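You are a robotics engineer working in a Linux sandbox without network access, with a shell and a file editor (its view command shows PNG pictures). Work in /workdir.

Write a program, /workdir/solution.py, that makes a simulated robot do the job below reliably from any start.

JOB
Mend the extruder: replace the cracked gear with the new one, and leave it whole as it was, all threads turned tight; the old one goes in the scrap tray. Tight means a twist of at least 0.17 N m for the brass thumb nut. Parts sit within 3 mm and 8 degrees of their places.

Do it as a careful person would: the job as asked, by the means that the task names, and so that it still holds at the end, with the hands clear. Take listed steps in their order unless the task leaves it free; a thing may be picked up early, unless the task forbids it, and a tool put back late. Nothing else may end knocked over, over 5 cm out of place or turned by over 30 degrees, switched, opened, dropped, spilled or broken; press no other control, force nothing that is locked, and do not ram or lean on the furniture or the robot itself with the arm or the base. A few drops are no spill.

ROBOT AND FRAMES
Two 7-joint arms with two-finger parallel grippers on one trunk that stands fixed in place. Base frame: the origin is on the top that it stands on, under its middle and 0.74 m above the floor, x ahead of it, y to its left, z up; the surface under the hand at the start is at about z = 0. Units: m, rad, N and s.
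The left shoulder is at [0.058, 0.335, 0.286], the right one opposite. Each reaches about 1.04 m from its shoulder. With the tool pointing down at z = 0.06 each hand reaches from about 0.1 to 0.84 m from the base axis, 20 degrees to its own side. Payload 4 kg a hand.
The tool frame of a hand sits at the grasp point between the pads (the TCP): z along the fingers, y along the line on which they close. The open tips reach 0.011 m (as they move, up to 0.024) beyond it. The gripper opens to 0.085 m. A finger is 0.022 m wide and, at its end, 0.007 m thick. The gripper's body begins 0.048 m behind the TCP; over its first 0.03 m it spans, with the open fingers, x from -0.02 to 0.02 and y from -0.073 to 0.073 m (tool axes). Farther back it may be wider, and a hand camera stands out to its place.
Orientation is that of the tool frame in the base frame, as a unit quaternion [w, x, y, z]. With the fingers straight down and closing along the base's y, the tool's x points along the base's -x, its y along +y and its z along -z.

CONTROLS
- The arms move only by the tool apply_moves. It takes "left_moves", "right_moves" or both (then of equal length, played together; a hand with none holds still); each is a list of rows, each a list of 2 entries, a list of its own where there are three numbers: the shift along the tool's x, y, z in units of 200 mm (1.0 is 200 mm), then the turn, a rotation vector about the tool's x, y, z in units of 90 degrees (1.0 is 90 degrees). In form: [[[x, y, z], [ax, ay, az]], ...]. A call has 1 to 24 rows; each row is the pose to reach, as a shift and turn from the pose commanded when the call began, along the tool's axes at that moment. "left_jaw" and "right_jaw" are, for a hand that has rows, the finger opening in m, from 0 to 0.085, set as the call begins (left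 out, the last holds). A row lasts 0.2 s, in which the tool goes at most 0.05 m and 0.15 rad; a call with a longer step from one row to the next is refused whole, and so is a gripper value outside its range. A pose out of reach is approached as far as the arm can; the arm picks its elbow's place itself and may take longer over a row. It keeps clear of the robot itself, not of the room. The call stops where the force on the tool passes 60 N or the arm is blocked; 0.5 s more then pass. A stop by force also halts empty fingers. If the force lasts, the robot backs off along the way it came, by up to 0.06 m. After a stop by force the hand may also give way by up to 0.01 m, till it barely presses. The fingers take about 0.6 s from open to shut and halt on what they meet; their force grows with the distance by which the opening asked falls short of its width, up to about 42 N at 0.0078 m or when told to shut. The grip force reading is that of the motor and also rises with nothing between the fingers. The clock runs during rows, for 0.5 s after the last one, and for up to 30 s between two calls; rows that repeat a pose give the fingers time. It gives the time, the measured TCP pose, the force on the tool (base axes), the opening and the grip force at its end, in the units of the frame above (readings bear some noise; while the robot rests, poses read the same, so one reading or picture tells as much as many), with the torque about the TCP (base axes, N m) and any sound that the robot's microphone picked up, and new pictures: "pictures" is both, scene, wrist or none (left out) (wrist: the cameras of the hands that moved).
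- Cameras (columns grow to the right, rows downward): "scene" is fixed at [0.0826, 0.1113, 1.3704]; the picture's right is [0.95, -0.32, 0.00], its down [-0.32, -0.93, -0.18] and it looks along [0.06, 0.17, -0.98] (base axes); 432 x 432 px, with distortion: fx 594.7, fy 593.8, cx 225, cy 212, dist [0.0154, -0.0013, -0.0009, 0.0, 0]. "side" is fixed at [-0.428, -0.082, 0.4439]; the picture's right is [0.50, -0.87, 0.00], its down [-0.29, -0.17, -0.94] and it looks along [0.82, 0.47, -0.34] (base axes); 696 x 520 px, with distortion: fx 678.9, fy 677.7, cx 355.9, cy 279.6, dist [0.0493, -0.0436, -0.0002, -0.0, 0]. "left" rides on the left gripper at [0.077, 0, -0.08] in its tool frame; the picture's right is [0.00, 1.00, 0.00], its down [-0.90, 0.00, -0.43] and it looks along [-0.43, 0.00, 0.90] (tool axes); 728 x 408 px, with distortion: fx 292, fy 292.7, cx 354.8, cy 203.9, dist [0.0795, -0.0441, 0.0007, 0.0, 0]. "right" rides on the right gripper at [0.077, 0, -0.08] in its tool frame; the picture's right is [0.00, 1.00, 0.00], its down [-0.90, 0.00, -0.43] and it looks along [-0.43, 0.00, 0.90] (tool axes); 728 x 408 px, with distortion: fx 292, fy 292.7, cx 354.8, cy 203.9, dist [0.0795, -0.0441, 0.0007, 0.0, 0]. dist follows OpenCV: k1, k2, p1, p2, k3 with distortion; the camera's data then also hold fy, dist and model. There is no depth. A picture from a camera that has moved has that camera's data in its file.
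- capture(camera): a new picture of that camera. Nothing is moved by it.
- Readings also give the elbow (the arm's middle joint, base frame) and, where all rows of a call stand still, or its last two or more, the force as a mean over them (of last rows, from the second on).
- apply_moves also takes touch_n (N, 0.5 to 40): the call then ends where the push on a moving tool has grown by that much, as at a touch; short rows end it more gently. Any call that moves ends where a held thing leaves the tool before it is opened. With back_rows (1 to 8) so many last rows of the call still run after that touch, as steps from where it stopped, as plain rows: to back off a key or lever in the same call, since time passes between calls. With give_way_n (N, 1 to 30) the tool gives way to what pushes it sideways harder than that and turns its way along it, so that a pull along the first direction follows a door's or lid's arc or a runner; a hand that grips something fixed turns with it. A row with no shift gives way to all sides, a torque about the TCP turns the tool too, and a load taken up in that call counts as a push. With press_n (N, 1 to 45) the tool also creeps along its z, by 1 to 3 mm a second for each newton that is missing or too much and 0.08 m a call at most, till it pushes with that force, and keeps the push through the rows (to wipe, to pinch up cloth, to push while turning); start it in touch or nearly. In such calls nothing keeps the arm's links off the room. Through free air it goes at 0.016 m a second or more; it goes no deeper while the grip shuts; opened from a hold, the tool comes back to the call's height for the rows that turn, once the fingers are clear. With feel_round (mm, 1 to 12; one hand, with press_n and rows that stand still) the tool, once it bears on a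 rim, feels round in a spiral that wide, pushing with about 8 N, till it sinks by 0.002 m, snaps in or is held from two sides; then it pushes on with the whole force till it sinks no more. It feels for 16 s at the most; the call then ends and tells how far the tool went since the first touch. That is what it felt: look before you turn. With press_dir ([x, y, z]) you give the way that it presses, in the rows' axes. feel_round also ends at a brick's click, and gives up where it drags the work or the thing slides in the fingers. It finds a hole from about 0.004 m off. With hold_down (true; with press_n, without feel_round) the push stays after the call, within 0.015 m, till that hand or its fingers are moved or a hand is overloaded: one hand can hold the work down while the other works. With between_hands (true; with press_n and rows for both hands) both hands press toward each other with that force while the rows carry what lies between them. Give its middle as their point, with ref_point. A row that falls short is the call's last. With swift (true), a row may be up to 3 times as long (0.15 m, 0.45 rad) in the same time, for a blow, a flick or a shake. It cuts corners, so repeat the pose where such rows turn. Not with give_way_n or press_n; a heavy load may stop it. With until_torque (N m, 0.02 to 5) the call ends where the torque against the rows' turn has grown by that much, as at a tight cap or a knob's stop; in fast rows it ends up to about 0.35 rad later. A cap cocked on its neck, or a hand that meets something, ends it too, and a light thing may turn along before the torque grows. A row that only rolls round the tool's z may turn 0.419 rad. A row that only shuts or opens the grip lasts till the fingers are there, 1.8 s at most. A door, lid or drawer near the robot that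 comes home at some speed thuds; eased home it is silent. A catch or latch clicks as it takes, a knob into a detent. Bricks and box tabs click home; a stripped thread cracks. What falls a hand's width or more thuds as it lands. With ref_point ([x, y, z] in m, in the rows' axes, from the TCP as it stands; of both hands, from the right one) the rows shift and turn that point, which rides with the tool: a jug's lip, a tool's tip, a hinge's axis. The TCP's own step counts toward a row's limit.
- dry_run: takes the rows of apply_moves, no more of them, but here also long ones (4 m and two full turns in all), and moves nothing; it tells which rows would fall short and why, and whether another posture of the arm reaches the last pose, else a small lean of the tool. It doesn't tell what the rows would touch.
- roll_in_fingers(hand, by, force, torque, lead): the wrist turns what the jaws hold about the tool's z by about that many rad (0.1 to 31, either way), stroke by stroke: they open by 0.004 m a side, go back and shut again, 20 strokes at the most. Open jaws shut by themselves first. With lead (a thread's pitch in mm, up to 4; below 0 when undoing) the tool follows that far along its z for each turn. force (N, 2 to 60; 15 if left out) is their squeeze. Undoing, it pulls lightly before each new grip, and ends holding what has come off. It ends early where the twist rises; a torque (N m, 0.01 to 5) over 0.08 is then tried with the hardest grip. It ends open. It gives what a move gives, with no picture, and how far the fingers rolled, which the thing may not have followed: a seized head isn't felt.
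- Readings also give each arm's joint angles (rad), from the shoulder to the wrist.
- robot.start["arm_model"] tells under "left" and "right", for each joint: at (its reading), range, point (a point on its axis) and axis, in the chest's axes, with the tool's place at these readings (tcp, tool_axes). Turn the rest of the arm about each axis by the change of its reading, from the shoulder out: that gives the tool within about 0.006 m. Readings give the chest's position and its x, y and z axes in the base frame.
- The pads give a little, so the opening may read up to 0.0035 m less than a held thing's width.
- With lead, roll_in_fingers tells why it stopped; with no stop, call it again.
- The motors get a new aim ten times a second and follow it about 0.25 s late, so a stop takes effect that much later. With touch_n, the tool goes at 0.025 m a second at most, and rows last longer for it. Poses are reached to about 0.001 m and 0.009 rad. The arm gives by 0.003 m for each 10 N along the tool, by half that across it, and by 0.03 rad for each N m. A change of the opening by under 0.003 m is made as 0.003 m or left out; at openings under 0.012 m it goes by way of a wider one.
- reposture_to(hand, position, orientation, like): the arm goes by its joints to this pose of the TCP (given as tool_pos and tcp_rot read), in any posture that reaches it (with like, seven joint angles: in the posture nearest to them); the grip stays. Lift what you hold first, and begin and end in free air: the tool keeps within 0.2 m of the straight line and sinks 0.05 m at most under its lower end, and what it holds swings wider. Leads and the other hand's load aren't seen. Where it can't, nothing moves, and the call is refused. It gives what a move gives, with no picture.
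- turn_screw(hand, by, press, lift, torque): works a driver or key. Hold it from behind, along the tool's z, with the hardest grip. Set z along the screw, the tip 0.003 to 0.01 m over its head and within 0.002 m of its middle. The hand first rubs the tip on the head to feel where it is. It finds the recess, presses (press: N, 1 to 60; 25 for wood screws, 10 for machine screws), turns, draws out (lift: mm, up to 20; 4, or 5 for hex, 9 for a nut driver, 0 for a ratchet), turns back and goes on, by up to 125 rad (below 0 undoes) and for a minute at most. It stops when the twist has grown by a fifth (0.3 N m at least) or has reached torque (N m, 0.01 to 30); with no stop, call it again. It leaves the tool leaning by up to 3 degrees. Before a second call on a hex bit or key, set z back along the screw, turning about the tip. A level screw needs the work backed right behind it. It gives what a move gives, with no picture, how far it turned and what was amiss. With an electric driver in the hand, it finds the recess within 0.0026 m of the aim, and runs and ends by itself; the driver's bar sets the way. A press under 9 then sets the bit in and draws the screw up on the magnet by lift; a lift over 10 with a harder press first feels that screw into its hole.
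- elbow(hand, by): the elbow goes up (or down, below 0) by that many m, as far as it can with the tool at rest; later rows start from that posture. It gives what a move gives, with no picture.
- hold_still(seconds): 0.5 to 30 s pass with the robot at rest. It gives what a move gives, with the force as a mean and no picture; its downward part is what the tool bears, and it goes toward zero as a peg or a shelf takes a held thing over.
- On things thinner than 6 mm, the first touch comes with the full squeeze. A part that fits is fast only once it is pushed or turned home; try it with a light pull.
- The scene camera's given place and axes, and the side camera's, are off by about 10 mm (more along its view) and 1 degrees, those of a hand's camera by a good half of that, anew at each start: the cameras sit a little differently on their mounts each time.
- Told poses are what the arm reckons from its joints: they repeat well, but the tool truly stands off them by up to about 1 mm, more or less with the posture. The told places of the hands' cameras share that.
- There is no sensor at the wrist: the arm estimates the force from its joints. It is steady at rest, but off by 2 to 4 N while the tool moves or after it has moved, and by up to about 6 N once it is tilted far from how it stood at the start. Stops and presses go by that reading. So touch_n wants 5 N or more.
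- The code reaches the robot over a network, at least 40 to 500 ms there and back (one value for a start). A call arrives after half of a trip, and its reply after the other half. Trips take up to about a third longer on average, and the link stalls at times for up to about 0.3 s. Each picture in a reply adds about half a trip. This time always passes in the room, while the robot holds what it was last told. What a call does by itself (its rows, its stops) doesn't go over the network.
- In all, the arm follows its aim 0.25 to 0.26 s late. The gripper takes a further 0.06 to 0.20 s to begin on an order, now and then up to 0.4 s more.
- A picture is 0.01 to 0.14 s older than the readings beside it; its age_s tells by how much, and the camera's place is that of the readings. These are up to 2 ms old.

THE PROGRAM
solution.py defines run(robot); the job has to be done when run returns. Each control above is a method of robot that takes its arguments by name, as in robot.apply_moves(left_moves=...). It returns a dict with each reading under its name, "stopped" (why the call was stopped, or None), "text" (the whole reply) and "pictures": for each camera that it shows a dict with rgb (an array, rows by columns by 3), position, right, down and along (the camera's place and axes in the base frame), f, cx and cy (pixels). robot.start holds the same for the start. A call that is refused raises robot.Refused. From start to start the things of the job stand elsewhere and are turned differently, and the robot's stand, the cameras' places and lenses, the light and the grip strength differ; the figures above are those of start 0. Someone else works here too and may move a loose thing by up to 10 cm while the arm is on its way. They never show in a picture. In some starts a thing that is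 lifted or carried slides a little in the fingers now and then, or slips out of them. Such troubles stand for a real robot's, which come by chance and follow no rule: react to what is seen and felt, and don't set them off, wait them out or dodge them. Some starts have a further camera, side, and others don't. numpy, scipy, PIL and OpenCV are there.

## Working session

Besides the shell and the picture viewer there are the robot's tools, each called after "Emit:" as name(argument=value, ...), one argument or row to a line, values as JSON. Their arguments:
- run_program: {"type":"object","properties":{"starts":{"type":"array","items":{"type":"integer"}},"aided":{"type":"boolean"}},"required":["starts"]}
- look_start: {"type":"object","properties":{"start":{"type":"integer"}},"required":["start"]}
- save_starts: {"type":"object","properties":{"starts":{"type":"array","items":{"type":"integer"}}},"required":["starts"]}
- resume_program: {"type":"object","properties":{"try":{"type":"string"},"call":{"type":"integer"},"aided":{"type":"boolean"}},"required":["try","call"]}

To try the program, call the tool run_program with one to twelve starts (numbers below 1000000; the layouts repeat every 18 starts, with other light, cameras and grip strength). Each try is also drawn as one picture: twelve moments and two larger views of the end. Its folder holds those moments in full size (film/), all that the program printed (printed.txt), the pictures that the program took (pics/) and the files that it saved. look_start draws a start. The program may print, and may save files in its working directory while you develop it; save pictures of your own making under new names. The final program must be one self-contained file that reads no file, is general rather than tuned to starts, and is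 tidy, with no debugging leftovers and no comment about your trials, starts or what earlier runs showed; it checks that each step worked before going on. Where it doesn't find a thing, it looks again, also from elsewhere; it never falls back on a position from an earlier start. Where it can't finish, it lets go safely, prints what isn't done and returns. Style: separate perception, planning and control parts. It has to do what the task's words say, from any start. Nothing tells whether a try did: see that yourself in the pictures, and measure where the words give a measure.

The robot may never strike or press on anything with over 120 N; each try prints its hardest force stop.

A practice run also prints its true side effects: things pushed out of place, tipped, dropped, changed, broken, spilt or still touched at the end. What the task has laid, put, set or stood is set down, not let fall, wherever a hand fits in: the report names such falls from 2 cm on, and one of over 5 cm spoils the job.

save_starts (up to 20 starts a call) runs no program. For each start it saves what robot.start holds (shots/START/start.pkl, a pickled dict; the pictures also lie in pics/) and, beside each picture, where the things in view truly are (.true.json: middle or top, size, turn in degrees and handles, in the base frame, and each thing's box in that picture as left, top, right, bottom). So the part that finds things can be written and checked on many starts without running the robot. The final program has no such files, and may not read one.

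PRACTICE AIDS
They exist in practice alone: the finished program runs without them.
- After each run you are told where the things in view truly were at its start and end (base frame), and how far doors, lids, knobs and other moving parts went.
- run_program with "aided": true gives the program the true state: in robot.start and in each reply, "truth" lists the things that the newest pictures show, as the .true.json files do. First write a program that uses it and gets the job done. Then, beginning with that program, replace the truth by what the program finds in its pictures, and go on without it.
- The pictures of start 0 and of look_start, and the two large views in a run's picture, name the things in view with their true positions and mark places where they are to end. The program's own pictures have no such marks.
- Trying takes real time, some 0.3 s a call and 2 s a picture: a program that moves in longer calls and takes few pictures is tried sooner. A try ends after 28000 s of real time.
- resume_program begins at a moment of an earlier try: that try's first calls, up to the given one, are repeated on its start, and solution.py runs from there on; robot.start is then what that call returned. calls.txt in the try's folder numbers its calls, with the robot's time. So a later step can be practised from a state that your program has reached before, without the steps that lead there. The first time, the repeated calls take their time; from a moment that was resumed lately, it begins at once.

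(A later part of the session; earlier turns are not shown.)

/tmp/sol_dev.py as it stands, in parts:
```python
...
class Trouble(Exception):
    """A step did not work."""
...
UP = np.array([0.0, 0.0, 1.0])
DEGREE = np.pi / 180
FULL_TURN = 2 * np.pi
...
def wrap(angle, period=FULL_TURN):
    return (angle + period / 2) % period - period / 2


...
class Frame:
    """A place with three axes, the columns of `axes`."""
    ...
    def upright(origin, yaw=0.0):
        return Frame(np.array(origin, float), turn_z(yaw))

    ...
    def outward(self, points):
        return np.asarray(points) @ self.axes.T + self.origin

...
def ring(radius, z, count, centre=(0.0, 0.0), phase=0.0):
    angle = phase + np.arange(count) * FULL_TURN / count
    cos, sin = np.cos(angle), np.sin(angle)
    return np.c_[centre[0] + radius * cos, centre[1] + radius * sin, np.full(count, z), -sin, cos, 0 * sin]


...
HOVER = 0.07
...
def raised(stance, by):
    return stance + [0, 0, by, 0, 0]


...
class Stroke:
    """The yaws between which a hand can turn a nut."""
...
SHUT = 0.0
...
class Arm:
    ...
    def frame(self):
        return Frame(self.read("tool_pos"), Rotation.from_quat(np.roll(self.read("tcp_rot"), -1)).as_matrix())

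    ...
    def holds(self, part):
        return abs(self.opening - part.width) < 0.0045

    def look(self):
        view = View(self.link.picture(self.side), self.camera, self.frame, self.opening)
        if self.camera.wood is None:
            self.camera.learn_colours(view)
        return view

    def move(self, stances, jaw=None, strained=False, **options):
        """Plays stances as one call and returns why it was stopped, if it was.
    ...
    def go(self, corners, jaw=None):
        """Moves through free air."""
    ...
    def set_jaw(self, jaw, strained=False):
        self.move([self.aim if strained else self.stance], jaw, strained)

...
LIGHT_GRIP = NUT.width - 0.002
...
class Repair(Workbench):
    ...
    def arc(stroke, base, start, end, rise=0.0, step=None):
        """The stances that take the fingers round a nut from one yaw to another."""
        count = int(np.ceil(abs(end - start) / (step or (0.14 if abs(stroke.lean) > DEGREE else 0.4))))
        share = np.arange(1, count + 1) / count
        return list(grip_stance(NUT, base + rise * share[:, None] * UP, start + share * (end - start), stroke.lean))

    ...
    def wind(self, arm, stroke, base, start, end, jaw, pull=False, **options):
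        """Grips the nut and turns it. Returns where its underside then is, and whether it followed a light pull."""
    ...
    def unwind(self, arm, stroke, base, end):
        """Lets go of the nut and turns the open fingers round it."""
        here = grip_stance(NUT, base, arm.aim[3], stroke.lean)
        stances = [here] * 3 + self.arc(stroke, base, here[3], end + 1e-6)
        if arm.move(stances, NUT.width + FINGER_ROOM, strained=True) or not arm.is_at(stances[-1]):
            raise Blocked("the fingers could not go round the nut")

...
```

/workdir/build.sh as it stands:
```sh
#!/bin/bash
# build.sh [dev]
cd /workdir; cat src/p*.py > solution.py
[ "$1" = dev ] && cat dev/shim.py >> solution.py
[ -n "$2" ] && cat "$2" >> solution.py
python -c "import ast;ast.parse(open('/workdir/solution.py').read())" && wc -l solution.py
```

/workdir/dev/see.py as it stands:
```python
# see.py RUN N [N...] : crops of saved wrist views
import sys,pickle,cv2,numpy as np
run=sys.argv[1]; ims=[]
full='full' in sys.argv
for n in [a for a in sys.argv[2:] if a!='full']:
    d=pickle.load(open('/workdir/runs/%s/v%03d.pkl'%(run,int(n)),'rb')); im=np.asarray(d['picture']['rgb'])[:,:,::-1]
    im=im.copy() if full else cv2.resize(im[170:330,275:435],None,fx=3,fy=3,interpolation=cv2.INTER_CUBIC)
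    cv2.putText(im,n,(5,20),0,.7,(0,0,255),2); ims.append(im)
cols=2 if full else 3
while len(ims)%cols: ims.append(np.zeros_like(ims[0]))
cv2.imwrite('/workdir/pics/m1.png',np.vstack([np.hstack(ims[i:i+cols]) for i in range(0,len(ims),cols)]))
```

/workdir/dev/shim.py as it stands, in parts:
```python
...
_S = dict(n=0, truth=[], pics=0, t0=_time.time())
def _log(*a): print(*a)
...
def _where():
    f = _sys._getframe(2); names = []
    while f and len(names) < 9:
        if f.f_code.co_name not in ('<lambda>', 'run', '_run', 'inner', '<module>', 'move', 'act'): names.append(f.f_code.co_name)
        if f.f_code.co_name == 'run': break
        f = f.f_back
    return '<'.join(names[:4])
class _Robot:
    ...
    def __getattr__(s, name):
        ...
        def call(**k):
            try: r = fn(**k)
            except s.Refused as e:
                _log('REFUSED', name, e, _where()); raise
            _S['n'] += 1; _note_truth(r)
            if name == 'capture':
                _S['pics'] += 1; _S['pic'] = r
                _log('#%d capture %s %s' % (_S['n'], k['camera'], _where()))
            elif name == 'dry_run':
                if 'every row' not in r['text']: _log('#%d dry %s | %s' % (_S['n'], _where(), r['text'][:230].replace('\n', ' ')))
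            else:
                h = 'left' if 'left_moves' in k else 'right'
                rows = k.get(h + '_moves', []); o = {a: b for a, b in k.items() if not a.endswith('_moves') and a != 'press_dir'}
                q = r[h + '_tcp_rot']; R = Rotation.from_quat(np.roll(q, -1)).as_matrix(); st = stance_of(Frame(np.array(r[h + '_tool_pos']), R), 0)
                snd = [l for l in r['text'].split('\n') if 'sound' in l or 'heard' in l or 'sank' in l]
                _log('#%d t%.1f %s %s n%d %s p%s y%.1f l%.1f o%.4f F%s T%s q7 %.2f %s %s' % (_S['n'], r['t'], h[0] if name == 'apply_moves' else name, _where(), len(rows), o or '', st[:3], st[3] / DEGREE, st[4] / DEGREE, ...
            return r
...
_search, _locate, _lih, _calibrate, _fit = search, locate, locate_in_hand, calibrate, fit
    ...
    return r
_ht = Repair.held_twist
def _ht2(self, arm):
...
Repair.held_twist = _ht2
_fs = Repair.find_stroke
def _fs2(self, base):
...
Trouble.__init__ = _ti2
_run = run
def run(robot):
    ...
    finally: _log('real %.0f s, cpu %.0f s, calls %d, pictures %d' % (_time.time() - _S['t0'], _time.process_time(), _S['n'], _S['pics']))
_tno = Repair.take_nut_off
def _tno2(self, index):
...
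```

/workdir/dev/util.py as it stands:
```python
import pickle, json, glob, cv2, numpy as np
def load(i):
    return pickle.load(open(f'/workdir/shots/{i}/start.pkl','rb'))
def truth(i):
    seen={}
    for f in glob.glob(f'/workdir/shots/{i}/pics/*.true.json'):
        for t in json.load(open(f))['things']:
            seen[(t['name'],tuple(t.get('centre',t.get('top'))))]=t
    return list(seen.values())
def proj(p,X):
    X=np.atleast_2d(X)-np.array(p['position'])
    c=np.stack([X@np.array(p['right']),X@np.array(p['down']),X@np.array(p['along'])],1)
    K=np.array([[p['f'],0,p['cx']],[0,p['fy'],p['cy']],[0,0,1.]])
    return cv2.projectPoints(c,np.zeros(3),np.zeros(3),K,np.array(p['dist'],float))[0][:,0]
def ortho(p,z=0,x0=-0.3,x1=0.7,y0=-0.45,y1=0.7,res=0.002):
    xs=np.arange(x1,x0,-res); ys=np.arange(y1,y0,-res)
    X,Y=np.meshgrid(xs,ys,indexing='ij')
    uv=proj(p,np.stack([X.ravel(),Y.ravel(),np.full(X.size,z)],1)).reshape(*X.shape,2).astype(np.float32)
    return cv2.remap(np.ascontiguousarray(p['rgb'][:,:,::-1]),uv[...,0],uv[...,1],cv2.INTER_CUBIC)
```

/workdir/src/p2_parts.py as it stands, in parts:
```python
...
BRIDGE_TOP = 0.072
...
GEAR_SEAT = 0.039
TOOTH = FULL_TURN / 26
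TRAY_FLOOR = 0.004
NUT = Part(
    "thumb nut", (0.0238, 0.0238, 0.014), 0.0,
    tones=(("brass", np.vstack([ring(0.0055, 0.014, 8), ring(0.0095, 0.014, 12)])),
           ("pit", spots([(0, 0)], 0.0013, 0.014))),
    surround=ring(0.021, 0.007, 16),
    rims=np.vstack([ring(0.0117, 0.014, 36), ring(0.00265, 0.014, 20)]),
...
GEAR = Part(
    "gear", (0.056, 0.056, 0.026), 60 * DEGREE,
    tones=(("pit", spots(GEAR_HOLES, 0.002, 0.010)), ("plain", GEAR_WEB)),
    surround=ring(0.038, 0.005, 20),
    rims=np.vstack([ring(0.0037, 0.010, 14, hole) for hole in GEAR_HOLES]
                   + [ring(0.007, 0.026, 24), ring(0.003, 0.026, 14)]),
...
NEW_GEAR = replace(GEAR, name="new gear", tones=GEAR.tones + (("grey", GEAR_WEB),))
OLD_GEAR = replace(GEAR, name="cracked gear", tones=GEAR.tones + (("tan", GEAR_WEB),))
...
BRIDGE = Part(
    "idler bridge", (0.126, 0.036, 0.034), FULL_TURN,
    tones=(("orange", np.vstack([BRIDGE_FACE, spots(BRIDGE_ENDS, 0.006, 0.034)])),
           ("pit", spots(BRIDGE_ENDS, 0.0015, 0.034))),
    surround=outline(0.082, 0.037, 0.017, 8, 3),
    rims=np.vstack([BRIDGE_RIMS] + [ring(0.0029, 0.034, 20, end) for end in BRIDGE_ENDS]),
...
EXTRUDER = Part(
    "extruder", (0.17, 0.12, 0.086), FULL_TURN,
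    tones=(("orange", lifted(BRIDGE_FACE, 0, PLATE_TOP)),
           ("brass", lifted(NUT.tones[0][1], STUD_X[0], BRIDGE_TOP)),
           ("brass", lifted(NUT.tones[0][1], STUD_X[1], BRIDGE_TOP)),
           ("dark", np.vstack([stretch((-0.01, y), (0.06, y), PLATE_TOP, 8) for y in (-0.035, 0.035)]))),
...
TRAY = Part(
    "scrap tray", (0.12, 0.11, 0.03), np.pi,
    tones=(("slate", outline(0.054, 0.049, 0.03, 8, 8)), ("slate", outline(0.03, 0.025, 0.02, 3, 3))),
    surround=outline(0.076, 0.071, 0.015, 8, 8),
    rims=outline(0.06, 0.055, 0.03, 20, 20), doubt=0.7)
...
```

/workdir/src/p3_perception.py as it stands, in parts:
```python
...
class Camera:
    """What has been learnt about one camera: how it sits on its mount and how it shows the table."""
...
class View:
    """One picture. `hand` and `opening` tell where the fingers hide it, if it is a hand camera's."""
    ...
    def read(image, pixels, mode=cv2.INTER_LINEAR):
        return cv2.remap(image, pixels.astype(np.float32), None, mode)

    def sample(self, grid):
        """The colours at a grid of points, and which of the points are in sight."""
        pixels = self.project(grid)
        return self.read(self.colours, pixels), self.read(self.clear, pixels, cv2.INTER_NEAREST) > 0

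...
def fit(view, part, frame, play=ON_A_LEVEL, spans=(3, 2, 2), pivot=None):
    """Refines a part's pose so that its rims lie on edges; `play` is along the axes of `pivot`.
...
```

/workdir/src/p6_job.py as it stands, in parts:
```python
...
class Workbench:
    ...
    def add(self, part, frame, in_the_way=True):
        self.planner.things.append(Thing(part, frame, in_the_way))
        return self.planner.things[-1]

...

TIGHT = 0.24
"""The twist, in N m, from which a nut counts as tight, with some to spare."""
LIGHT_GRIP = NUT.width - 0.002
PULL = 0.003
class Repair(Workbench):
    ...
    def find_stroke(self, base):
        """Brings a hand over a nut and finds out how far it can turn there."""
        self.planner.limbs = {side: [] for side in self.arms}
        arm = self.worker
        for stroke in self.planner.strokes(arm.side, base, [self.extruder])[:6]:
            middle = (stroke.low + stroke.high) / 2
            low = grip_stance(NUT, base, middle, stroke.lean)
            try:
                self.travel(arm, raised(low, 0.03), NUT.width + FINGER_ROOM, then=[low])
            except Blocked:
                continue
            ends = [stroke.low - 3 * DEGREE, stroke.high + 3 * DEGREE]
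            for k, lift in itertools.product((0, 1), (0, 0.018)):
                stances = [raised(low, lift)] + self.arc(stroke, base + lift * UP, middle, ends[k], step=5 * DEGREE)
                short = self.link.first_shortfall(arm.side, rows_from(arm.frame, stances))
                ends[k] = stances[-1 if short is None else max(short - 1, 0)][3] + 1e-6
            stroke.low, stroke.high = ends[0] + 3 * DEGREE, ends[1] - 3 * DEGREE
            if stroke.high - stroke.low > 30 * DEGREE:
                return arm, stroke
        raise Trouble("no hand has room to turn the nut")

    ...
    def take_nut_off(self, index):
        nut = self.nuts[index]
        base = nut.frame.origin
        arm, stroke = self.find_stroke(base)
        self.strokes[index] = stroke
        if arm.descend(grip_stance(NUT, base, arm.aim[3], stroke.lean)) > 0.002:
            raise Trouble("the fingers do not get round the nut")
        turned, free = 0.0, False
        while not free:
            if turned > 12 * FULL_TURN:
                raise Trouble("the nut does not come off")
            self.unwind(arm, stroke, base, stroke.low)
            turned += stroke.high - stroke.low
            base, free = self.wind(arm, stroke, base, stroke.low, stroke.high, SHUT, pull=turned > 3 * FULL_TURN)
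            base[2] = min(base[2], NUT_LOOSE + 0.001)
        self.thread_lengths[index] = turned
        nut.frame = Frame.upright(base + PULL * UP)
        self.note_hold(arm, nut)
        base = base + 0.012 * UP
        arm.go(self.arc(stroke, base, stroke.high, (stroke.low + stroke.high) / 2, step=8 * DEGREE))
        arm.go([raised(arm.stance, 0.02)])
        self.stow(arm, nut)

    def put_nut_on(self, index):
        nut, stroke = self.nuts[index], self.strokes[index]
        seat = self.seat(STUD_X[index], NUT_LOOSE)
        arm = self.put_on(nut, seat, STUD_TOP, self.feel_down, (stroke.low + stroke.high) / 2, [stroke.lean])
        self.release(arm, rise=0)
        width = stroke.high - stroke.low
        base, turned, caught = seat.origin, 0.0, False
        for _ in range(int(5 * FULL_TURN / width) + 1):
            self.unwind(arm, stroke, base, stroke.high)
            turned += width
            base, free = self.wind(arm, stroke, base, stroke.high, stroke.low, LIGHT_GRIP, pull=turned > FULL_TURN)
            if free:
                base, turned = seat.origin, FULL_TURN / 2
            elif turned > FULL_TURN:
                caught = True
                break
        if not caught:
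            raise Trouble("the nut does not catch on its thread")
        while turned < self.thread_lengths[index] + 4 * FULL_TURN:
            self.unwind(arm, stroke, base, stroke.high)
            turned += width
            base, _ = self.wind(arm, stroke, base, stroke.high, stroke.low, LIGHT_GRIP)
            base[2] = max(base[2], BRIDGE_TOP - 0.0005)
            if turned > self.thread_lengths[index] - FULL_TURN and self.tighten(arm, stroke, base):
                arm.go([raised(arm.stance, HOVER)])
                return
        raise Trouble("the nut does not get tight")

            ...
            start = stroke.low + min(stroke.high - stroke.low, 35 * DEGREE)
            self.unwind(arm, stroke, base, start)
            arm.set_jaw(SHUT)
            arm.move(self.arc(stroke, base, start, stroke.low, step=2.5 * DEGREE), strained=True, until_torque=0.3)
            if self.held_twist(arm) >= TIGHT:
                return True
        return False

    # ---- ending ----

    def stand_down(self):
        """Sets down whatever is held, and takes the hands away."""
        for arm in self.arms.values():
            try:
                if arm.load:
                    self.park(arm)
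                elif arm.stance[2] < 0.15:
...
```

View /workdir/pics/m1.png

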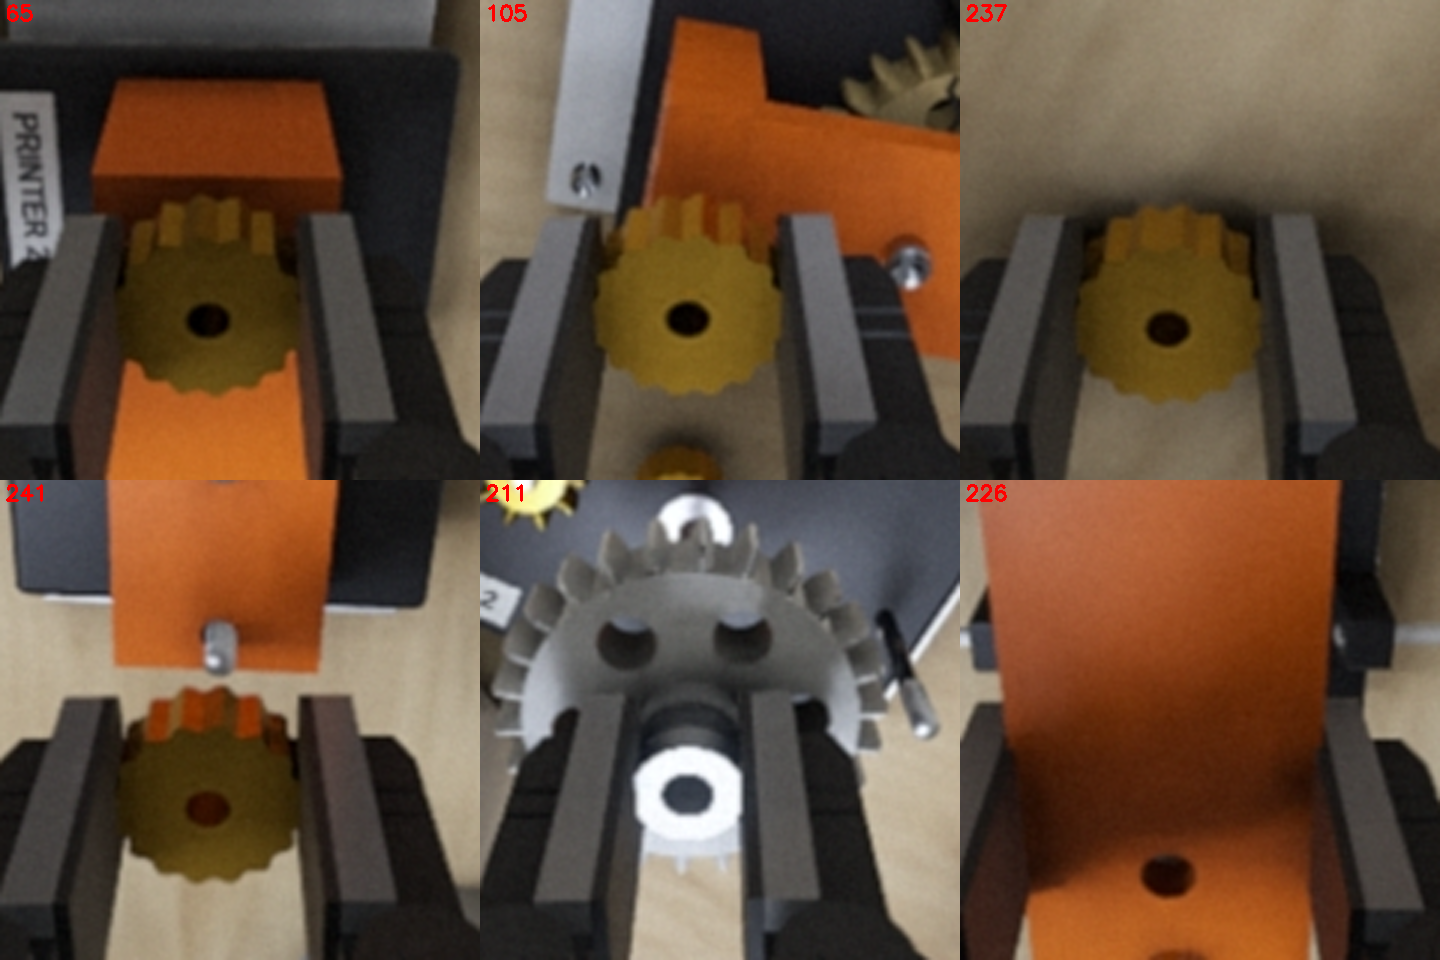

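```bash
cd /workdir && cat >> src/p3_perception.py <<'EOF'
def flute_angle(view, frame):
    """The bearing of one of a nut's flutes, and how plainly they show, from 0 to 1."""
    top = NUT.size[2]
    face, _ = view.sample(frame.outward(ring(0.007, top, 36)[:, :3])[None])
    rim = ring(0.0113, top, 10 * FLUTES)[:, :3]
    colours, seen = view.sample(frame.outward(rim)[None])
    unlike = np.minimum(np.linalg.norm((colours[0] - np.median(face[0], 0)) * [1, 1, 0.5], axis=1), 0.5)
    ripple = (ndimage.uniform_filter1d(unlike, 10, mode="wrap") - unlike) * ndimage.minimum_filter1d(seen[0], 10, mode="wrap")
    wave = ripple @ np.exp(1j * FLUTES * np.arctan2(rim[:, 1], rim[:, 0]))
    return frame.yaw + np.angle(wave) / FLUTES, abs(wave) / (np.abs(ripple).sum() + 1e-9)


EOF
sed -i 's/^TOOTH = FULL_TURN \/ 26/FLUTES = 18/' src/p2_parts.py; grep -n TOOTH src/*.py
cat >> dev/mod.py <<'EOF'
def saved(run,n):
    d=pickle.load(open('/workdir/runs/%s/v%03d.pkl'%(run,int(n)),'rb')); cam=Camera(); cam.mount=d['mount']; cam.wood=d['wood']; cam.calibrated=d['calibrated']
    v=View(d['picture'],cam,Frame(*d['hand']),d['opening']); return v,d
EOF
cat > dev/t9.py <<'EOF'
from mod import *
for n in (65,105,237,241,233):
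    v,d=saved('015_start0',n); t=min([t for t in d['truth'] if 'nut' in t['name']],key=lambda t:np.linalg.norm(v.hand.origin-t['centre']))
    f=fit(v,NUT,Frame.upright(np.array(t['centre'])-[0,0,.007]),spans=(4,3,2,2)); a,q=flute_angle(v,f.frame)
    print(n,'%.2f'%f.score,'%.1f'%wrap(a/DEGREE-t['yaw'],20),'%.2f'%q)
EOF
python dev/t9.py
cat > /tmp/x1.py <<'EOF'
def run(robot):
    robot = _Robot(robot)
    robot.start['arm_model'] = {s: dict(point=[[0.06, y, -0.128]]) for s, y in (('left', .33), ('right', -.33))}
    try: print(len(open('/workdir/runs/015_start0/space.pkl','rb').read()))
    except Exception as e: print('no read', e)
    r = Repair(robot); arm = r.arms['right']; arm.camera.mount = np.array([3, 1, 7.7, -1.2, 3.9, 4.8]) / 1000; arm.camera.calibrated = True
    arm.aim[3] = 144.3 * DEGREE
    st = Stroke(0.0, -52 * DEGREE, 144 * DEGREE, 1); base = np.array([0.0742, 0.1732, 0.0715])
    def see():
        v = arm.look(); t = min([t for t in _S['truth'] if 'nut' in t['name']], key=lambda t: np.linalg.norm(base - t['centre']))
        f = _fit(v, NUT, Frame.upright(base), spans=(3, 2, 2)); a, q = flute_angle(v, f.frame)
        print('      SEE fit %.2f flute %.1f q %.2f | true yaw %.0f z %.3f diff %.1f' % (f.score, wrap(a / DEGREE, 20), q, t['yaw'], t['centre'][2], wrap(a / DEGREE - t['yaw'], 20)))
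    for k in range(2):
        r.unwind(arm, st, base, st.high); r.wind(arm, st, base, st.high, st.low, LIGHT_GRIP); see()
    r.unwind(arm, st, base, st.high)
    arm.set_jaw(LIGHT_GRIP); see()
    for k in range(3):
        arm.move(r.arc(st, base, arm.aim[3], arm.aim[3] - 10 * DEGREE), strained=True); see()
    arm.set_jaw(SHUT); see()
    for k in range(6):
        arm.move(r.arc(st, base, arm.aim[3], arm.aim[3] - 10 * DEGREE), strained=True); see()
    for tq in (0.3, 0.4, 0.5, 0.6):
        r.unwind(arm, st, base, st.high); r.unwind(arm, st, base, st.high - 10 * DEGREE); arm.set_jaw(SHUT)
        arm.move(r.arc(st, base, arm.aim[3], arm.aim[3] - 50 * DEGREE, step=2.5 * DEGREE), strained=True, until_torque=tq); see()
EOF
./build.sh dev /tmp/x1.py
```

```text
65 0.61 5.8 0.10
105 0.75 -8.5 0.38
237 0.57 -1.7 0.20
241 0.66 -0.7 0.23
233 0.75 5.6 0.14
1826 solution.py
```

Emit:
resume_program(
  try="runs/015_start0",
  call=265,
  aided=true,
)

```text
start 0: the program ran to its end; ended at 575 s after 49 calls; force stops 0; side effects: ex nut1 is still touched; picture: runs/016_start0/film.png
truly, at the start (base frame, m): gear middle [0.214, 0.373, 0.013], turned 35.0 degrees; idler bridge middle [0.115, 0.212, 0.055], turned -137.0 degrees; brass thumb nut middle [0.156, 0.25, 0.078], turned -137.0 degrees; brass thumb nut middle [0.074, 0.173, 0.078], turned -137.0 degrees; cracked gear middle [0.109, 0.206, 0.052], turned -137.0 degrees; tray top [0.498, 0.464, 0.004], turned -125.0 degrees; leaflet middle [0.416, 0.049, 0.133], turned -127.0 degrees; scrap tray middle [0.498, 0.464, 0.015], turned -125.0 degrees
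truly, at the end (base frame, m): gear middle [0.109, 0.206, 0.052], turned -108.0 degrees; idler bridge middle [0.115, 0.212, 0.055], turned -137.0 degrees; brass thumb nut middle [0.174, 0.092, 0.007], turned 49.0 degrees; brass thumb nut middle [0.074, 0.173, 0.079], turned -104.0 degrees; cracked gear middle [0.493, 0.46, 0.017], turned -97.0 degrees; tray top [0.498, 0.464, 0.004], turned -125.0 degrees; leaflet middle [0.416, 0.049, 0.133], turned -127.0 degrees
 F[-0.4, -1.7, 0.4] T[0.34, -0.06, -0.23] q7 -0.22 STOP stopped in row 6 (right hand): the torque grew by the amount asked; the commanded pose is now the measured one 
#34 capture right picture<look<_look2<see
      SEE fit 0.64 flute 2.9 q 0.39 | true yaw -102 z 0.079 diff 4.9
#35 t551.9 r unwind n4 {'right_jaw': 0.035} p[0.0747 0.1732 0.0999] y144.4 l-0.0 o0.0349 F[0.8, 0.2, 0.2] T[-0.07, 0.04, -0.12] q7 0.11  
#36 t553.3 r unwind n4 {'right_jaw': 0.035} p[0.074  0.1735 0.0997] y134.5 l0.0 o0.0349 F[-0.9, -2.1, -1.4] T[0.41, -0.2, -0.14] q7 -0.05  
#37 t554.6 r set_jaw n1 {'right_jaw': 0.0} p[0.0742 0.1735 0.0998] y134.4 l-0.0 o0.0244 F[-0.5, -2.0, -0.9] T[0.23, -0.05, -0.21] q7 -0.05  
#38 t556.8 r  n20 {'until_torque': 0.4} p[0.0744 0.1728 0.0994] y119.3 l0.1 o0.0239 F[0.4, -0.4, -0.7] T[0.24, 0.02, -0.08] q7 -0.29 STOP stopped in row 7 (right hand): the torque grew by the amount asked; the commanded pose is now the measured one 
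#39 capture right picture<look<_look2<see
      SEE fit 0.66 flute 1.8 q 0.25 | true yaw -102 z 0.079 diff 3.8
#40 t558.5 r unwind n5 {'right_jaw': 0.035} p[0.0738 0.1728 0.0995] y144.3 l-0.1 o0.0349 F[-1.3, -2.4, 0.0] T[0.39, -0.34, -0.01] q7 0.11  
#41 t559.9 r unwind n4 {'right_jaw': 0.035} p[0.0739 0.1733 0.0993] y134.2 l-0.0 o0.0349 F[-0.3, -1.3, -0.3] T[0.26, -0.08, -0.09] q7 -0.05  
#42 t561.1 r set_jaw n1 {'right_jaw': 0.0} p[0.0743 0.1731 0.0994] y134.2 l-0.0 o0.0244 F[-0.1, -1.7, 0.6] T[-0.03, 0.0, 0.0] q7 -0.05  
#43 t566.9 r  n20 {'until_torque': 0.5} p[0.074  0.1728 0.0992] y84.8 l0.0 o0.0239 F[0.3, -0.7, -0.8] T[0.25, -0.2, 0.29] q7 -0.86  
#44 capture right picture<look<_look2<see
      SEE fit 0.47 flute -2.1 q 0.32 | true yaw -103 z 0.079 diff 0.9
#45 t569.7 r unwind n6 {'right_jaw': 0.035} p[0.0748 0.1728 0.0998] y144.0 l-0.2 o0.0349 F[0.6, -0.6, -1.7] T[0.18, -0.01, -0.03] q7 0.10  
#46 t571.1 r unwind n4 {'right_jaw': 0.035} p[0.0746 0.1728 0.0995] y133.9 l-0.2 o0.0349 F[0.0, -0.8, 0.1] T[0.1, -0.06, -0.2] q7 -0.06  
#47 t572.4 r set_jaw n1 {'right_jaw': 0.0} p[0.0747 0.1727 0.0997] y133.9 l-0.2 o0.0244 F[-0.4, -1.7, 0.9] T[0.1, -0.07, -0.01] q7 -0.06  
#48 t575.1 r  n20 {'until_torque': 0.6} p[0.0738 0.1738 0.0995] y119.7 l0.1 o0.0237 F[1.7, -0.9, -2.0] T[0.2, 0.37, -0.08] q7 -0.30 STOP stopped in row 7 (right hand): the torque grew by the amount asked; the commanded pose is now the measured one 
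#49 capture right picture<look<_look2<see
      SEE fit 0.62 flute 1.1 q 0.33 | true yaw -104 z 0.079 diff 5.1
```

```bash
cd /workdir && grep -v -E "capture|unwind" runs/016_start0/printed.txt | sed -e 's/ l-\?0\.[0-9] / /; s/(right hand): the torque.*//; s/p\[[^]]*\]//; s/F\[[^]]*\]//; s/T\[[^,]*, [^,]*, /Tz /' | cut -c1-140; python dev/see.py 016_start0 3 6 11 13 20 22
```

```text
76693
#2 t518.7 r wind n12 {'right_jaw': 0.022}  y-52.3 o0.0244  Tz -0.07] q7 -2.03  
      SEE fit 0.59 flute -0.2 q 0.43 | true yaw -82 z 0.079 diff 1.8
#5 t527.0 r wind n12 {'right_jaw': 0.022}  y-52.1 o0.0239  Tz 0.15] q7 -2.03  
      SEE fit 0.61 flute -6.8 q 0.43 | true yaw -90 z 0.079 diff 3.2
#8 t532.6 r set_jaw n1 {'right_jaw': 0.022}  y144.0 o0.0244  Tz -0.11] q7 0.29  
      SEE fit 0.69 flute -3.7 q 0.39 | true yaw -90 z 0.079 diff 6.3
#10 t533.6 r  n1   y133.9 o0.0237  Tz 0.11] q7 0.15  
      SEE fit 0.60 flute -5.6 q 0.43 | true yaw -90 z 0.079 diff 4.4
#12 t534.5 r  n1   y124.2 o0.0244  Tz 0.17] q7 0.00  
      SEE fit 0.60 flute -6.0 q 0.32 | true yaw -90 z 0.079 diff 4.0
#14 t535.5 r  n1   y113.9 o0.0244  Tz -0.03] q7 -0.15  
      SEE fit 0.60 flute -7.3 q 0.35 | true yaw -90 z 0.079 diff 2.7
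#16 t536.9 r set_jaw n1 {'right_jaw': 0.0}  y113.8 o0.0239  Tz 0.03] q7 -0.15  
      SEE fit 0.63 flute -6.8 q 0.34 | true yaw -90 z 0.079 diff 3.2
#18 t537.8 r  n1   y104.4 o0.0237  Tz -0.04] q7 -0.30  
      SEE fit 0.68 flute -9.0 q 0.36 | true yaw -91 z 0.079 diff 2.0
#20 t538.8 r  n1   y94.6 o0.0239  Tz 0.34] q7 -0.45  
      SEE fit 0.66 flute 4.0 q 0.29 | true yaw -97 z 0.079 diff 1.0
#22 t539.7 r  n1   y84.5 o0.0244  Tz 0.2] q7 -0.59  
      SEE fit 0.69 flute -0.2 q 0.30 | true yaw -101 z 0.079 diff 0.8
#24 t540.6 r  n1   y74.2 o0.0244  Tz 0.09] q7 -0.74  
      SEE fit 0.80 flute -0.7 q 0.25 | true yaw -101 z 0.079 diff 0.3
#26 t541.6 r  n1   y64.1 o0.0237  Tz 0.21] q7 -0.90  
      SEE fit 0.62 flute -2.6 q 0.25 | true yaw -101 z 0.079 diff -1.6
#28 t542.5 r  n1   y54.4 o0.0239  Tz 0.25] q7 -1.04  
      SEE fit 0.60 flute -3.6 q 0.28 | true yaw -102 z 0.079 diff -1.6
#32 t548.1 r set_jaw n1 {'right_jaw': 0.0}  y133.8 o0.0244  Tz -0.3] q7 -0.05  
#33 t550.2 r  n20 {'until_torque': 0.3}  y123.3 o0.0237  Tz -0.23] q7 -0.22 STOP stopped in row 6 
      SEE fit 0.64 flute 2.9 q 0.39 | true yaw -102 z 0.079 diff 4.9
#37 t554.6 r set_jaw n1 {'right_jaw': 0.0}  y134.4 o0.0244  Tz -0.21] q7 -0.05  
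#38 t556.8 r  n20 {'until_torque': 0.4}  y119.3 o0.0239  Tz -0.08] q7 -0.29 STOP stopped in row 7 
      SEE fit 0.66 flute 1.8 q 0.25 | true yaw -102 z 0.079 diff 3.8
#42 t561.1 r set_jaw n1 {'right_jaw': 0.0}  y134.2 o0.0244  Tz 0.0] q7 -0.05  
#43 t566.9 r  n20 {'until_torque': 0.5}  y84.8 o0.0239  Tz 0.29] q7 -0.86  
      SEE fit 0.47 flute -2.1 q 0.32 | true yaw -103 z 0.079 diff 0.9
#47 t572.4 r set_jaw n1 {'right_jaw': 0.0}  y133.9 o0.0244  Tz -0.01] q7 -0.06  
#48 t575.1 r  n20 {'until_torque': 0.6}  y119.7 o0.0237  Tz -0.08] q7 -0.30 STOP stopped in row 7 
      SEE fit 0.62 flute 1.1 q 0.33 | true yaw -104 z 0.079 diff 5.1Traceback (most recent call last):
  File "/workdir/dev/see.py", line 6, in <module>
    d=pickle.load(open('/workdir/runs/%s/v%03d.pkl'%(run,int(n)),'rb')); im=np.asarray(d['picture']['rgb'])[:,:,::-1]
                  ~~~~^^^^^^^^^^^^^^^^^^^^^^^^^^^^^^^^^^^^^^^^^^^^^^^^
FileNotFoundError: [Errno 2] No such file or directory: '/workdir/runs/016_start0/v020.pkl'
```

View /workdir/pics/m1.png

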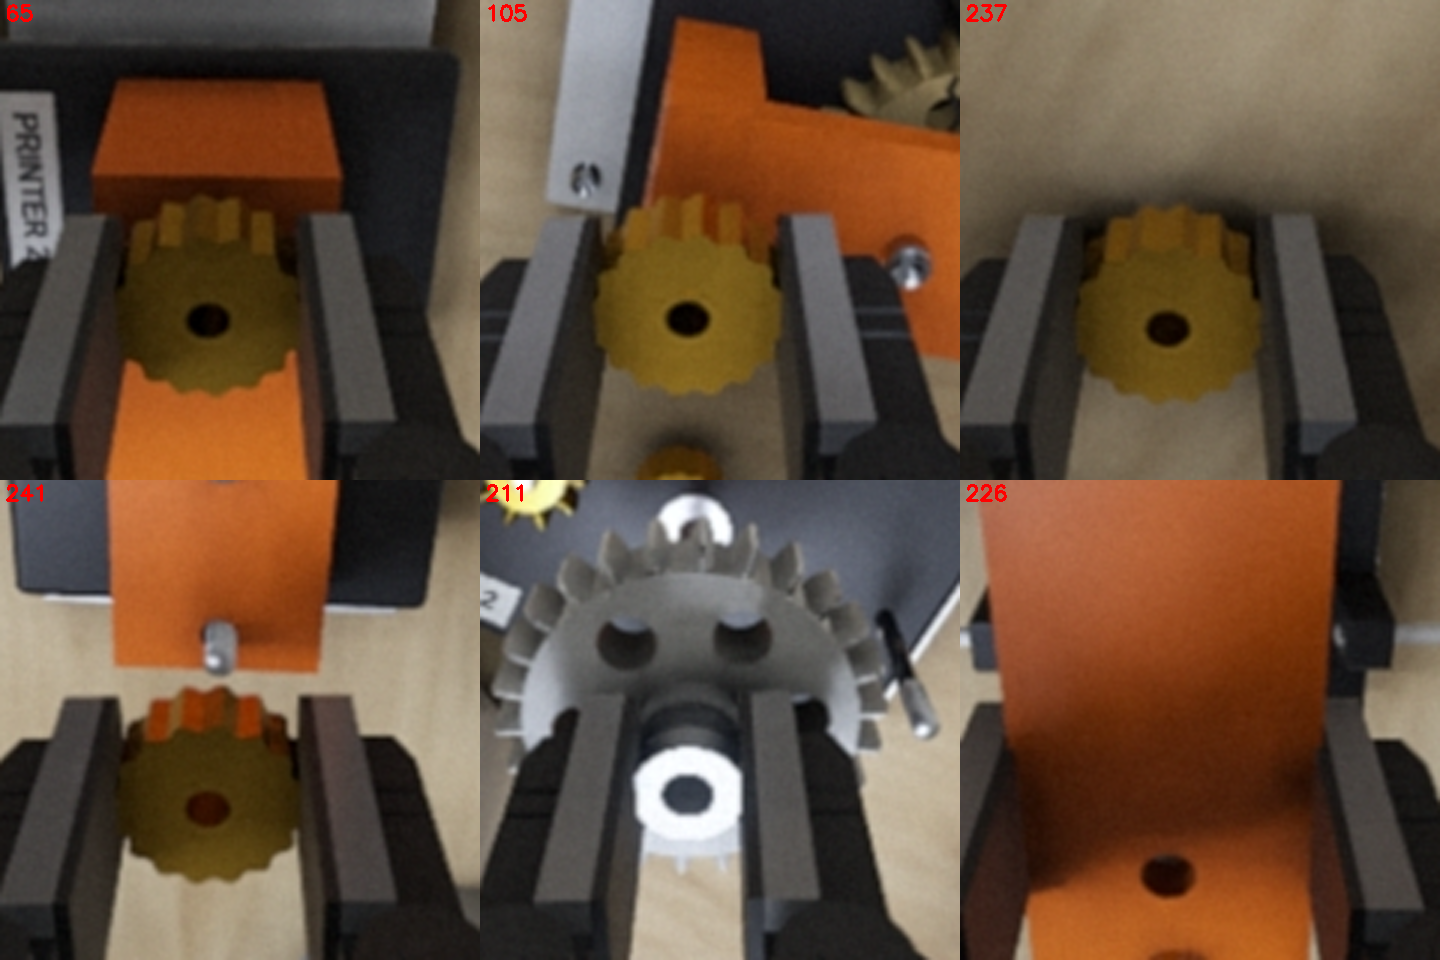

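```bash
cd /workdir && cat > dev/t9.py <<'EOF'
from mod import *
import os
L=[('015_start0',n) for n in (65,105,237,241,233)]+[('016_start0',int(f[1:4])) for f in sorted(os.listdir('/workdir/runs/016_start0')) if f.endswith('.pkl')]
for run,n in L:
    v,d=saved(run,n); t=min([t for t in d['truth'] if 'nut' in t['name']],key=lambda t:np.linalg.norm(v.hand.origin-t['centre']))
    f=fit(v,NUT,Frame.upright(np.array(t['centre'])-[0,0,.007]),spans=(4,3,2,2)); out=[]
    for N in (15,16,17,18):
        sol_dev.FLUTES=N; a,q=flute_angle(v,f.frame); out.append('%5.1f %.2f'%(wrap(a/DEGREE-t['yaw'],360/N),q))
    print(n,'%.2f'%f.score,' | '.join(out))
EOF
python dev/t9.py
```

```text
65 0.61   8.8 0.38 |   1.0 0.41 |  -8.0 0.47 |   5.8 0.10
105 0.75   5.5 0.48 |   0.5 0.76 |  -4.4 0.42 |  -8.5 0.38
237 0.57   2.0 0.55 |   0.8 0.62 |  -1.8 0.34 |  -1.7 0.20
241 0.66  -7.2 0.32 |   1.5 0.62 |  -8.9 0.17 |  -0.7 0.23
233 0.75   3.8 0.51 |  -0.1 0.46 |  -2.9 0.21 |   5.6 0.14
3 0.56  11.4 0.28 |  -0.4 0.77 |  -9.9 0.20 |   2.1 0.46
6 0.61  10.3 0.33 |   0.0 0.74 |  -9.5 0.30 |   3.2 0.43
9 0.67  -3.8 0.44 |   0.6 0.76 |   4.0 0.31 |   6.6 0.40
11 0.62  -3.2 0.31 |   0.5 0.76 |   2.5 0.23 |   4.9 0.39
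13 0.70  -4.2 0.21 |   0.6 0.70 |   7.4 0.05 |   4.3 0.34
15 0.59  -7.5 0.13 |   0.1 0.68 |   9.8 0.11 |   2.6 0.36
17 0.67  -6.9 0.12 |   0.3 0.70 | -10.5 0.06 |   3.1 0.37
19 0.70 -10.9 0.11 |   0.7 0.69 | -10.4 0.21 |   2.0 0.37
21 0.59  -2.1 0.09 |   0.4 0.65 |   8.1 0.13 |   1.1 0.31
23 0.71  -9.9 0.04 |   0.1 0.69 |   8.3 0.09 |   0.7 0.33
25 0.68 -10.6 0.10 |   0.3 0.68 |  10.4 0.20 |   0.1 0.29
27 0.70 -10.9 0.43 |  -0.1 0.68 |   8.6 0.31 |  -1.9 0.26
29 0.57 -10.4 0.54 |  -0.0 0.65 |   8.9 0.44 |  -1.8 0.29
34 0.59  -4.8 0.19 |   0.2 0.72 |   7.1 0.13 |   5.4 0.36
39 0.54  -5.0 0.09 |  -0.1 0.68 |   9.5 0.07 |   4.4 0.27
44 0.57 -11.5 0.06 |   0.0 0.68 |  -9.1 0.11 |   0.8 0.37
49 0.70  -3.7 0.18 |   1.0 0.70 |   6.2 0.10 |   5.7 0.36
```

```bash
cd /workdir && sed -i 's/^FLUTES = 18/FLUTES = 16/' src/p2_parts.py && python - <<'EOF'
p='src/p6_job.py'; s=open(p).read()
old=s[s.index("        while turned < self.thread_lengths[index] + 4 * FULL_TURN:"):s.index("    # ---- ending ----")]
new='''        stalls = 0
        while stalls < 2:
            if turned > self.thread_lengths[index] + 4 * FULL_TURN:
                raise Trouble("the nut does not get tight")
            if not stalls:
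                self.unwind(arm, stroke, base, stroke.high)
                turned += width
                base, _ = self.wind(arm, stroke, base, stroke.high, stroke.low, LIGHT_GRIP)
                base[2] = max(base[2], BRIDGE_TOP - 0.0005)
            if turned > self.thread_lengths[index] - FULL_TURN:
                stalls = stalls + 1 if self.tighten(arm, stroke, base) else 0
        self.unwind(arm, stroke, base, (stroke.low + stroke.high) / 2)
        arm.go([raised(arm.stance, HOVER)])

    def tighten(self, arm, stroke, base):
        """Turns the nut on by a flute and a half with the hardest grip, and returns whether it has stalled.

        These pads slide round the nut at about 0.4 N m, so one that is seen to stand still is tight."""
        def flute():
            view = arm.look()
            return flute_angle(view, fit(view, NUT, Frame.upright(base)).frame)

        start = stroke.low + 1.5 * FLUTE
        self.unwind(arm, stroke, base, start)
        arm.set_jaw(SHUT)
        before = flute()
        stopped = arm.move(self.arc(stroke, base, start, stroke.low, step=5 * DEGREE), strained=True, until_torque=MOST_TWIST)
        if not arm.holds(NUT):
            raise Trouble("the fingers have missed the nut")
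        if stopped:
            return "torque" in stopped
        after = flute()
        return min(before[1], after[1]) > 0.25 and abs(wrap(after[0] - before[0], FLUTE)) < FLUTE / 5

'''
s=s.replace(old,new)
s=s.replace('''TIGHT = 0.24
"""The twist, in N m, from which a nut counts as tight, with some to spare."""
''','''MOST_TWIST = 0.55
"""The twist, in N m, at which tightening ends even if the pads do not slide."""
''')
s=s.replace('''        base = base + 0.012 * UP
        arm.go(self.arc(stroke, base, stroke.high, (stroke.low + stroke.high) / 2, step=8 * DEGREE))
''','''        arm.go([raised(arm.stance, 0.009)])
        arm.move(self.arc(stroke, base + 0.012 * UP, stroke.high, (stroke.low + stroke.high) / 2))
''')
s=s.replace("stroke.high - stroke.low > 30 * DEGREE","stroke.high - stroke.low > 1.5 * FLUTE")
open(p,'w').write(s)
p='src/p2_parts.py'; s=open(p).read()
s=s.replace("FLUTES = 16\n","FLUTES = 16\nFLUTE = FULL_TURN / FLUTES\n")
open(p,'w').write(s)

p='dev/shim.py'; s=open(p).read()
old=s[s.index("_ht = Repair.held_twist"):s.index("_fs = Repair.find_stroke")]
new='''_fa = flute_angle
def flute_angle(view, frame):
    r = _fa(view, frame); ts = [t for t in _S['truth'] if 'nut' in t['name']]
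    t = min(ts, key=lambda t: np.linalg.norm(frame.origin - t['centre'])) if ts else None
    _log('   flute %.1f q %.2f' % (wrap(r[0], FLUTE) / DEGREE, r[1]), *(('true', t['yaw'], 'z', t['centre'][2], 'err %.1f' % (wrap(r[0] - t['yaw'] * DEGREE, FLUTE) / DEGREE)) if t else ())); return r
'''
s=s.replace(old,new)
old=s[s.index("_run = run"):s.index("_tno = Repair.take_nut_off")]
new='''import gzip as _gzip, io as _io
_PARTS = {p.name: p for p in (NUT, GEAR, NEW_GEAR, OLD_GEAR, BRIDGE, EXTRUDER, TRAY)}
_CLASSES = (Repair, Link, Arm, Planner, Space, Camera, View, Thing, Frame, Stroke, Grip)
def _freeze(o, seen):
    if isinstance(o, Part): return ('part', o.name)
    if isinstance(o, _CLASSES):
        if id(o) in seen: return ('ref', id(o))
        seen.add(id(o)); d = {k: v for k, v in o.__dict__.items() if k not in ('robot', 'readings', 'cells')}
        if isinstance(o, Space): d.update(depth=None, elbow_room=None)
        return ('obj', type(o).__name__, id(o), {k: _freeze(v, seen) for k, v in d.items()})
    if isinstance(o, list): return ('list', [_freeze(v, seen) for v in o])
    if isinstance(o, dict): return ('dict', {k: _freeze(v, seen) for k, v in o.items()})
    return ('raw', o)
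def _thaw(f, made):
    if f[0] == 'part': return _PARTS[f[1]]
    if f[0] == 'ref': return made[f[1]]
    if f[0] == 'obj':
        cls = globals()[f[1]]; o = made[f[2]] = cls() if cls is Space else object.__new__(cls)
        for k, v in f[3].items(): o.__dict__[k] = _thaw(v, made)
        return o
    if f[0] == 'list': return [_thaw(v, made) for v in f[1]]
    if f[0] == 'dict': return {k: _thaw(v, made) for k, v in f[1].items()}
    return f[1]
RESUME = None
_steps, _init = Repair.steps, Repair.__init__
def _init2(self, robot):
    if not RESUME: return _init(self, robot)
    f = _pickle.load(_gzip.open('/workdir/runs/%s/state%d.gz' % RESUME)); robot.start.setdefault('arm_model', {s: dict(point=[[0.06, y, -0.128]]) for s, y in (('left', .33), ('right', -.33))})
    _init(self, robot); made = {f[2]: self}
    for k, v in f[3].items(): self.__dict__[k] = _thaw(v, made)
    self.link.robot, self.link.readings = robot, robot.start
def _steps2(self):
    def wrapped(k, step):
        def inner():
            if RESUME and k < RESUME[1]: return
            _log('=== step %d begins after call %d' % (k, _S['n']))
            if k: _pickle.dump(_freeze(self, set()), _gzip.open('state%d.gz' % k, 'wb', compresslevel=1))
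            step()
        return inner
    return [(name, wrapped(k, step)) for k, (name, step) in enumerate(_steps(self))]
Repair.steps, Repair.__init__ = _steps2, _init2
_run = run
def run(robot):
    try: _run(_Robot(robot))
    finally: _log('real %.0f s, cpu %.0f s, calls %d, pictures %d' % (_time.time() - _S['t0'], _time.process_time(), _S['n'], _S['pics']))
'''
s=s.replace(old,new)
s=s.replace("""'%.1f %s %s n%d""","XX")
s=s.replace("""o%.4f F%s T%s q7 %.2f %s %s' % (_S['n'], r['t'],""","""o%.4f g%.0f F%s q7 %.2f %s %s' % (_S['n'], r['t'],""").replace("""r[h + '_opening'], r[h + '_force'], r[h + '_torque'], r[h + '_joint angles'][6], ('STOP ' + r['stopped']) if""","""r[h + '_opening'], r[h + '_gripper_force'], r[h + '_force'], r[h + '_joint angles'][6], ('STOP ' + r['stopped'].replace('stopped in ', '').replace(' (right hand)', '').split(';')[0].replace('the force on the tool changed by as much as was asked', 'touch')[:150]) if""")
s=s.replace("""not in ('<lambda>', 'run', '_run', 'inner', '<module>', 'move', 'act')""","""not in ('<lambda>', 'run', '_run', 'inner', '<module>', 'move', 'act', 'take_route', 'picture', '_look2', '_tno2', '_fs2', 'first_shortfall', 'first_miss')""").replace("names[:4]","names[:3]")
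open(p,'w').write(s)
EOF
./build.sh dev
```

```text
1848 solution.py
```

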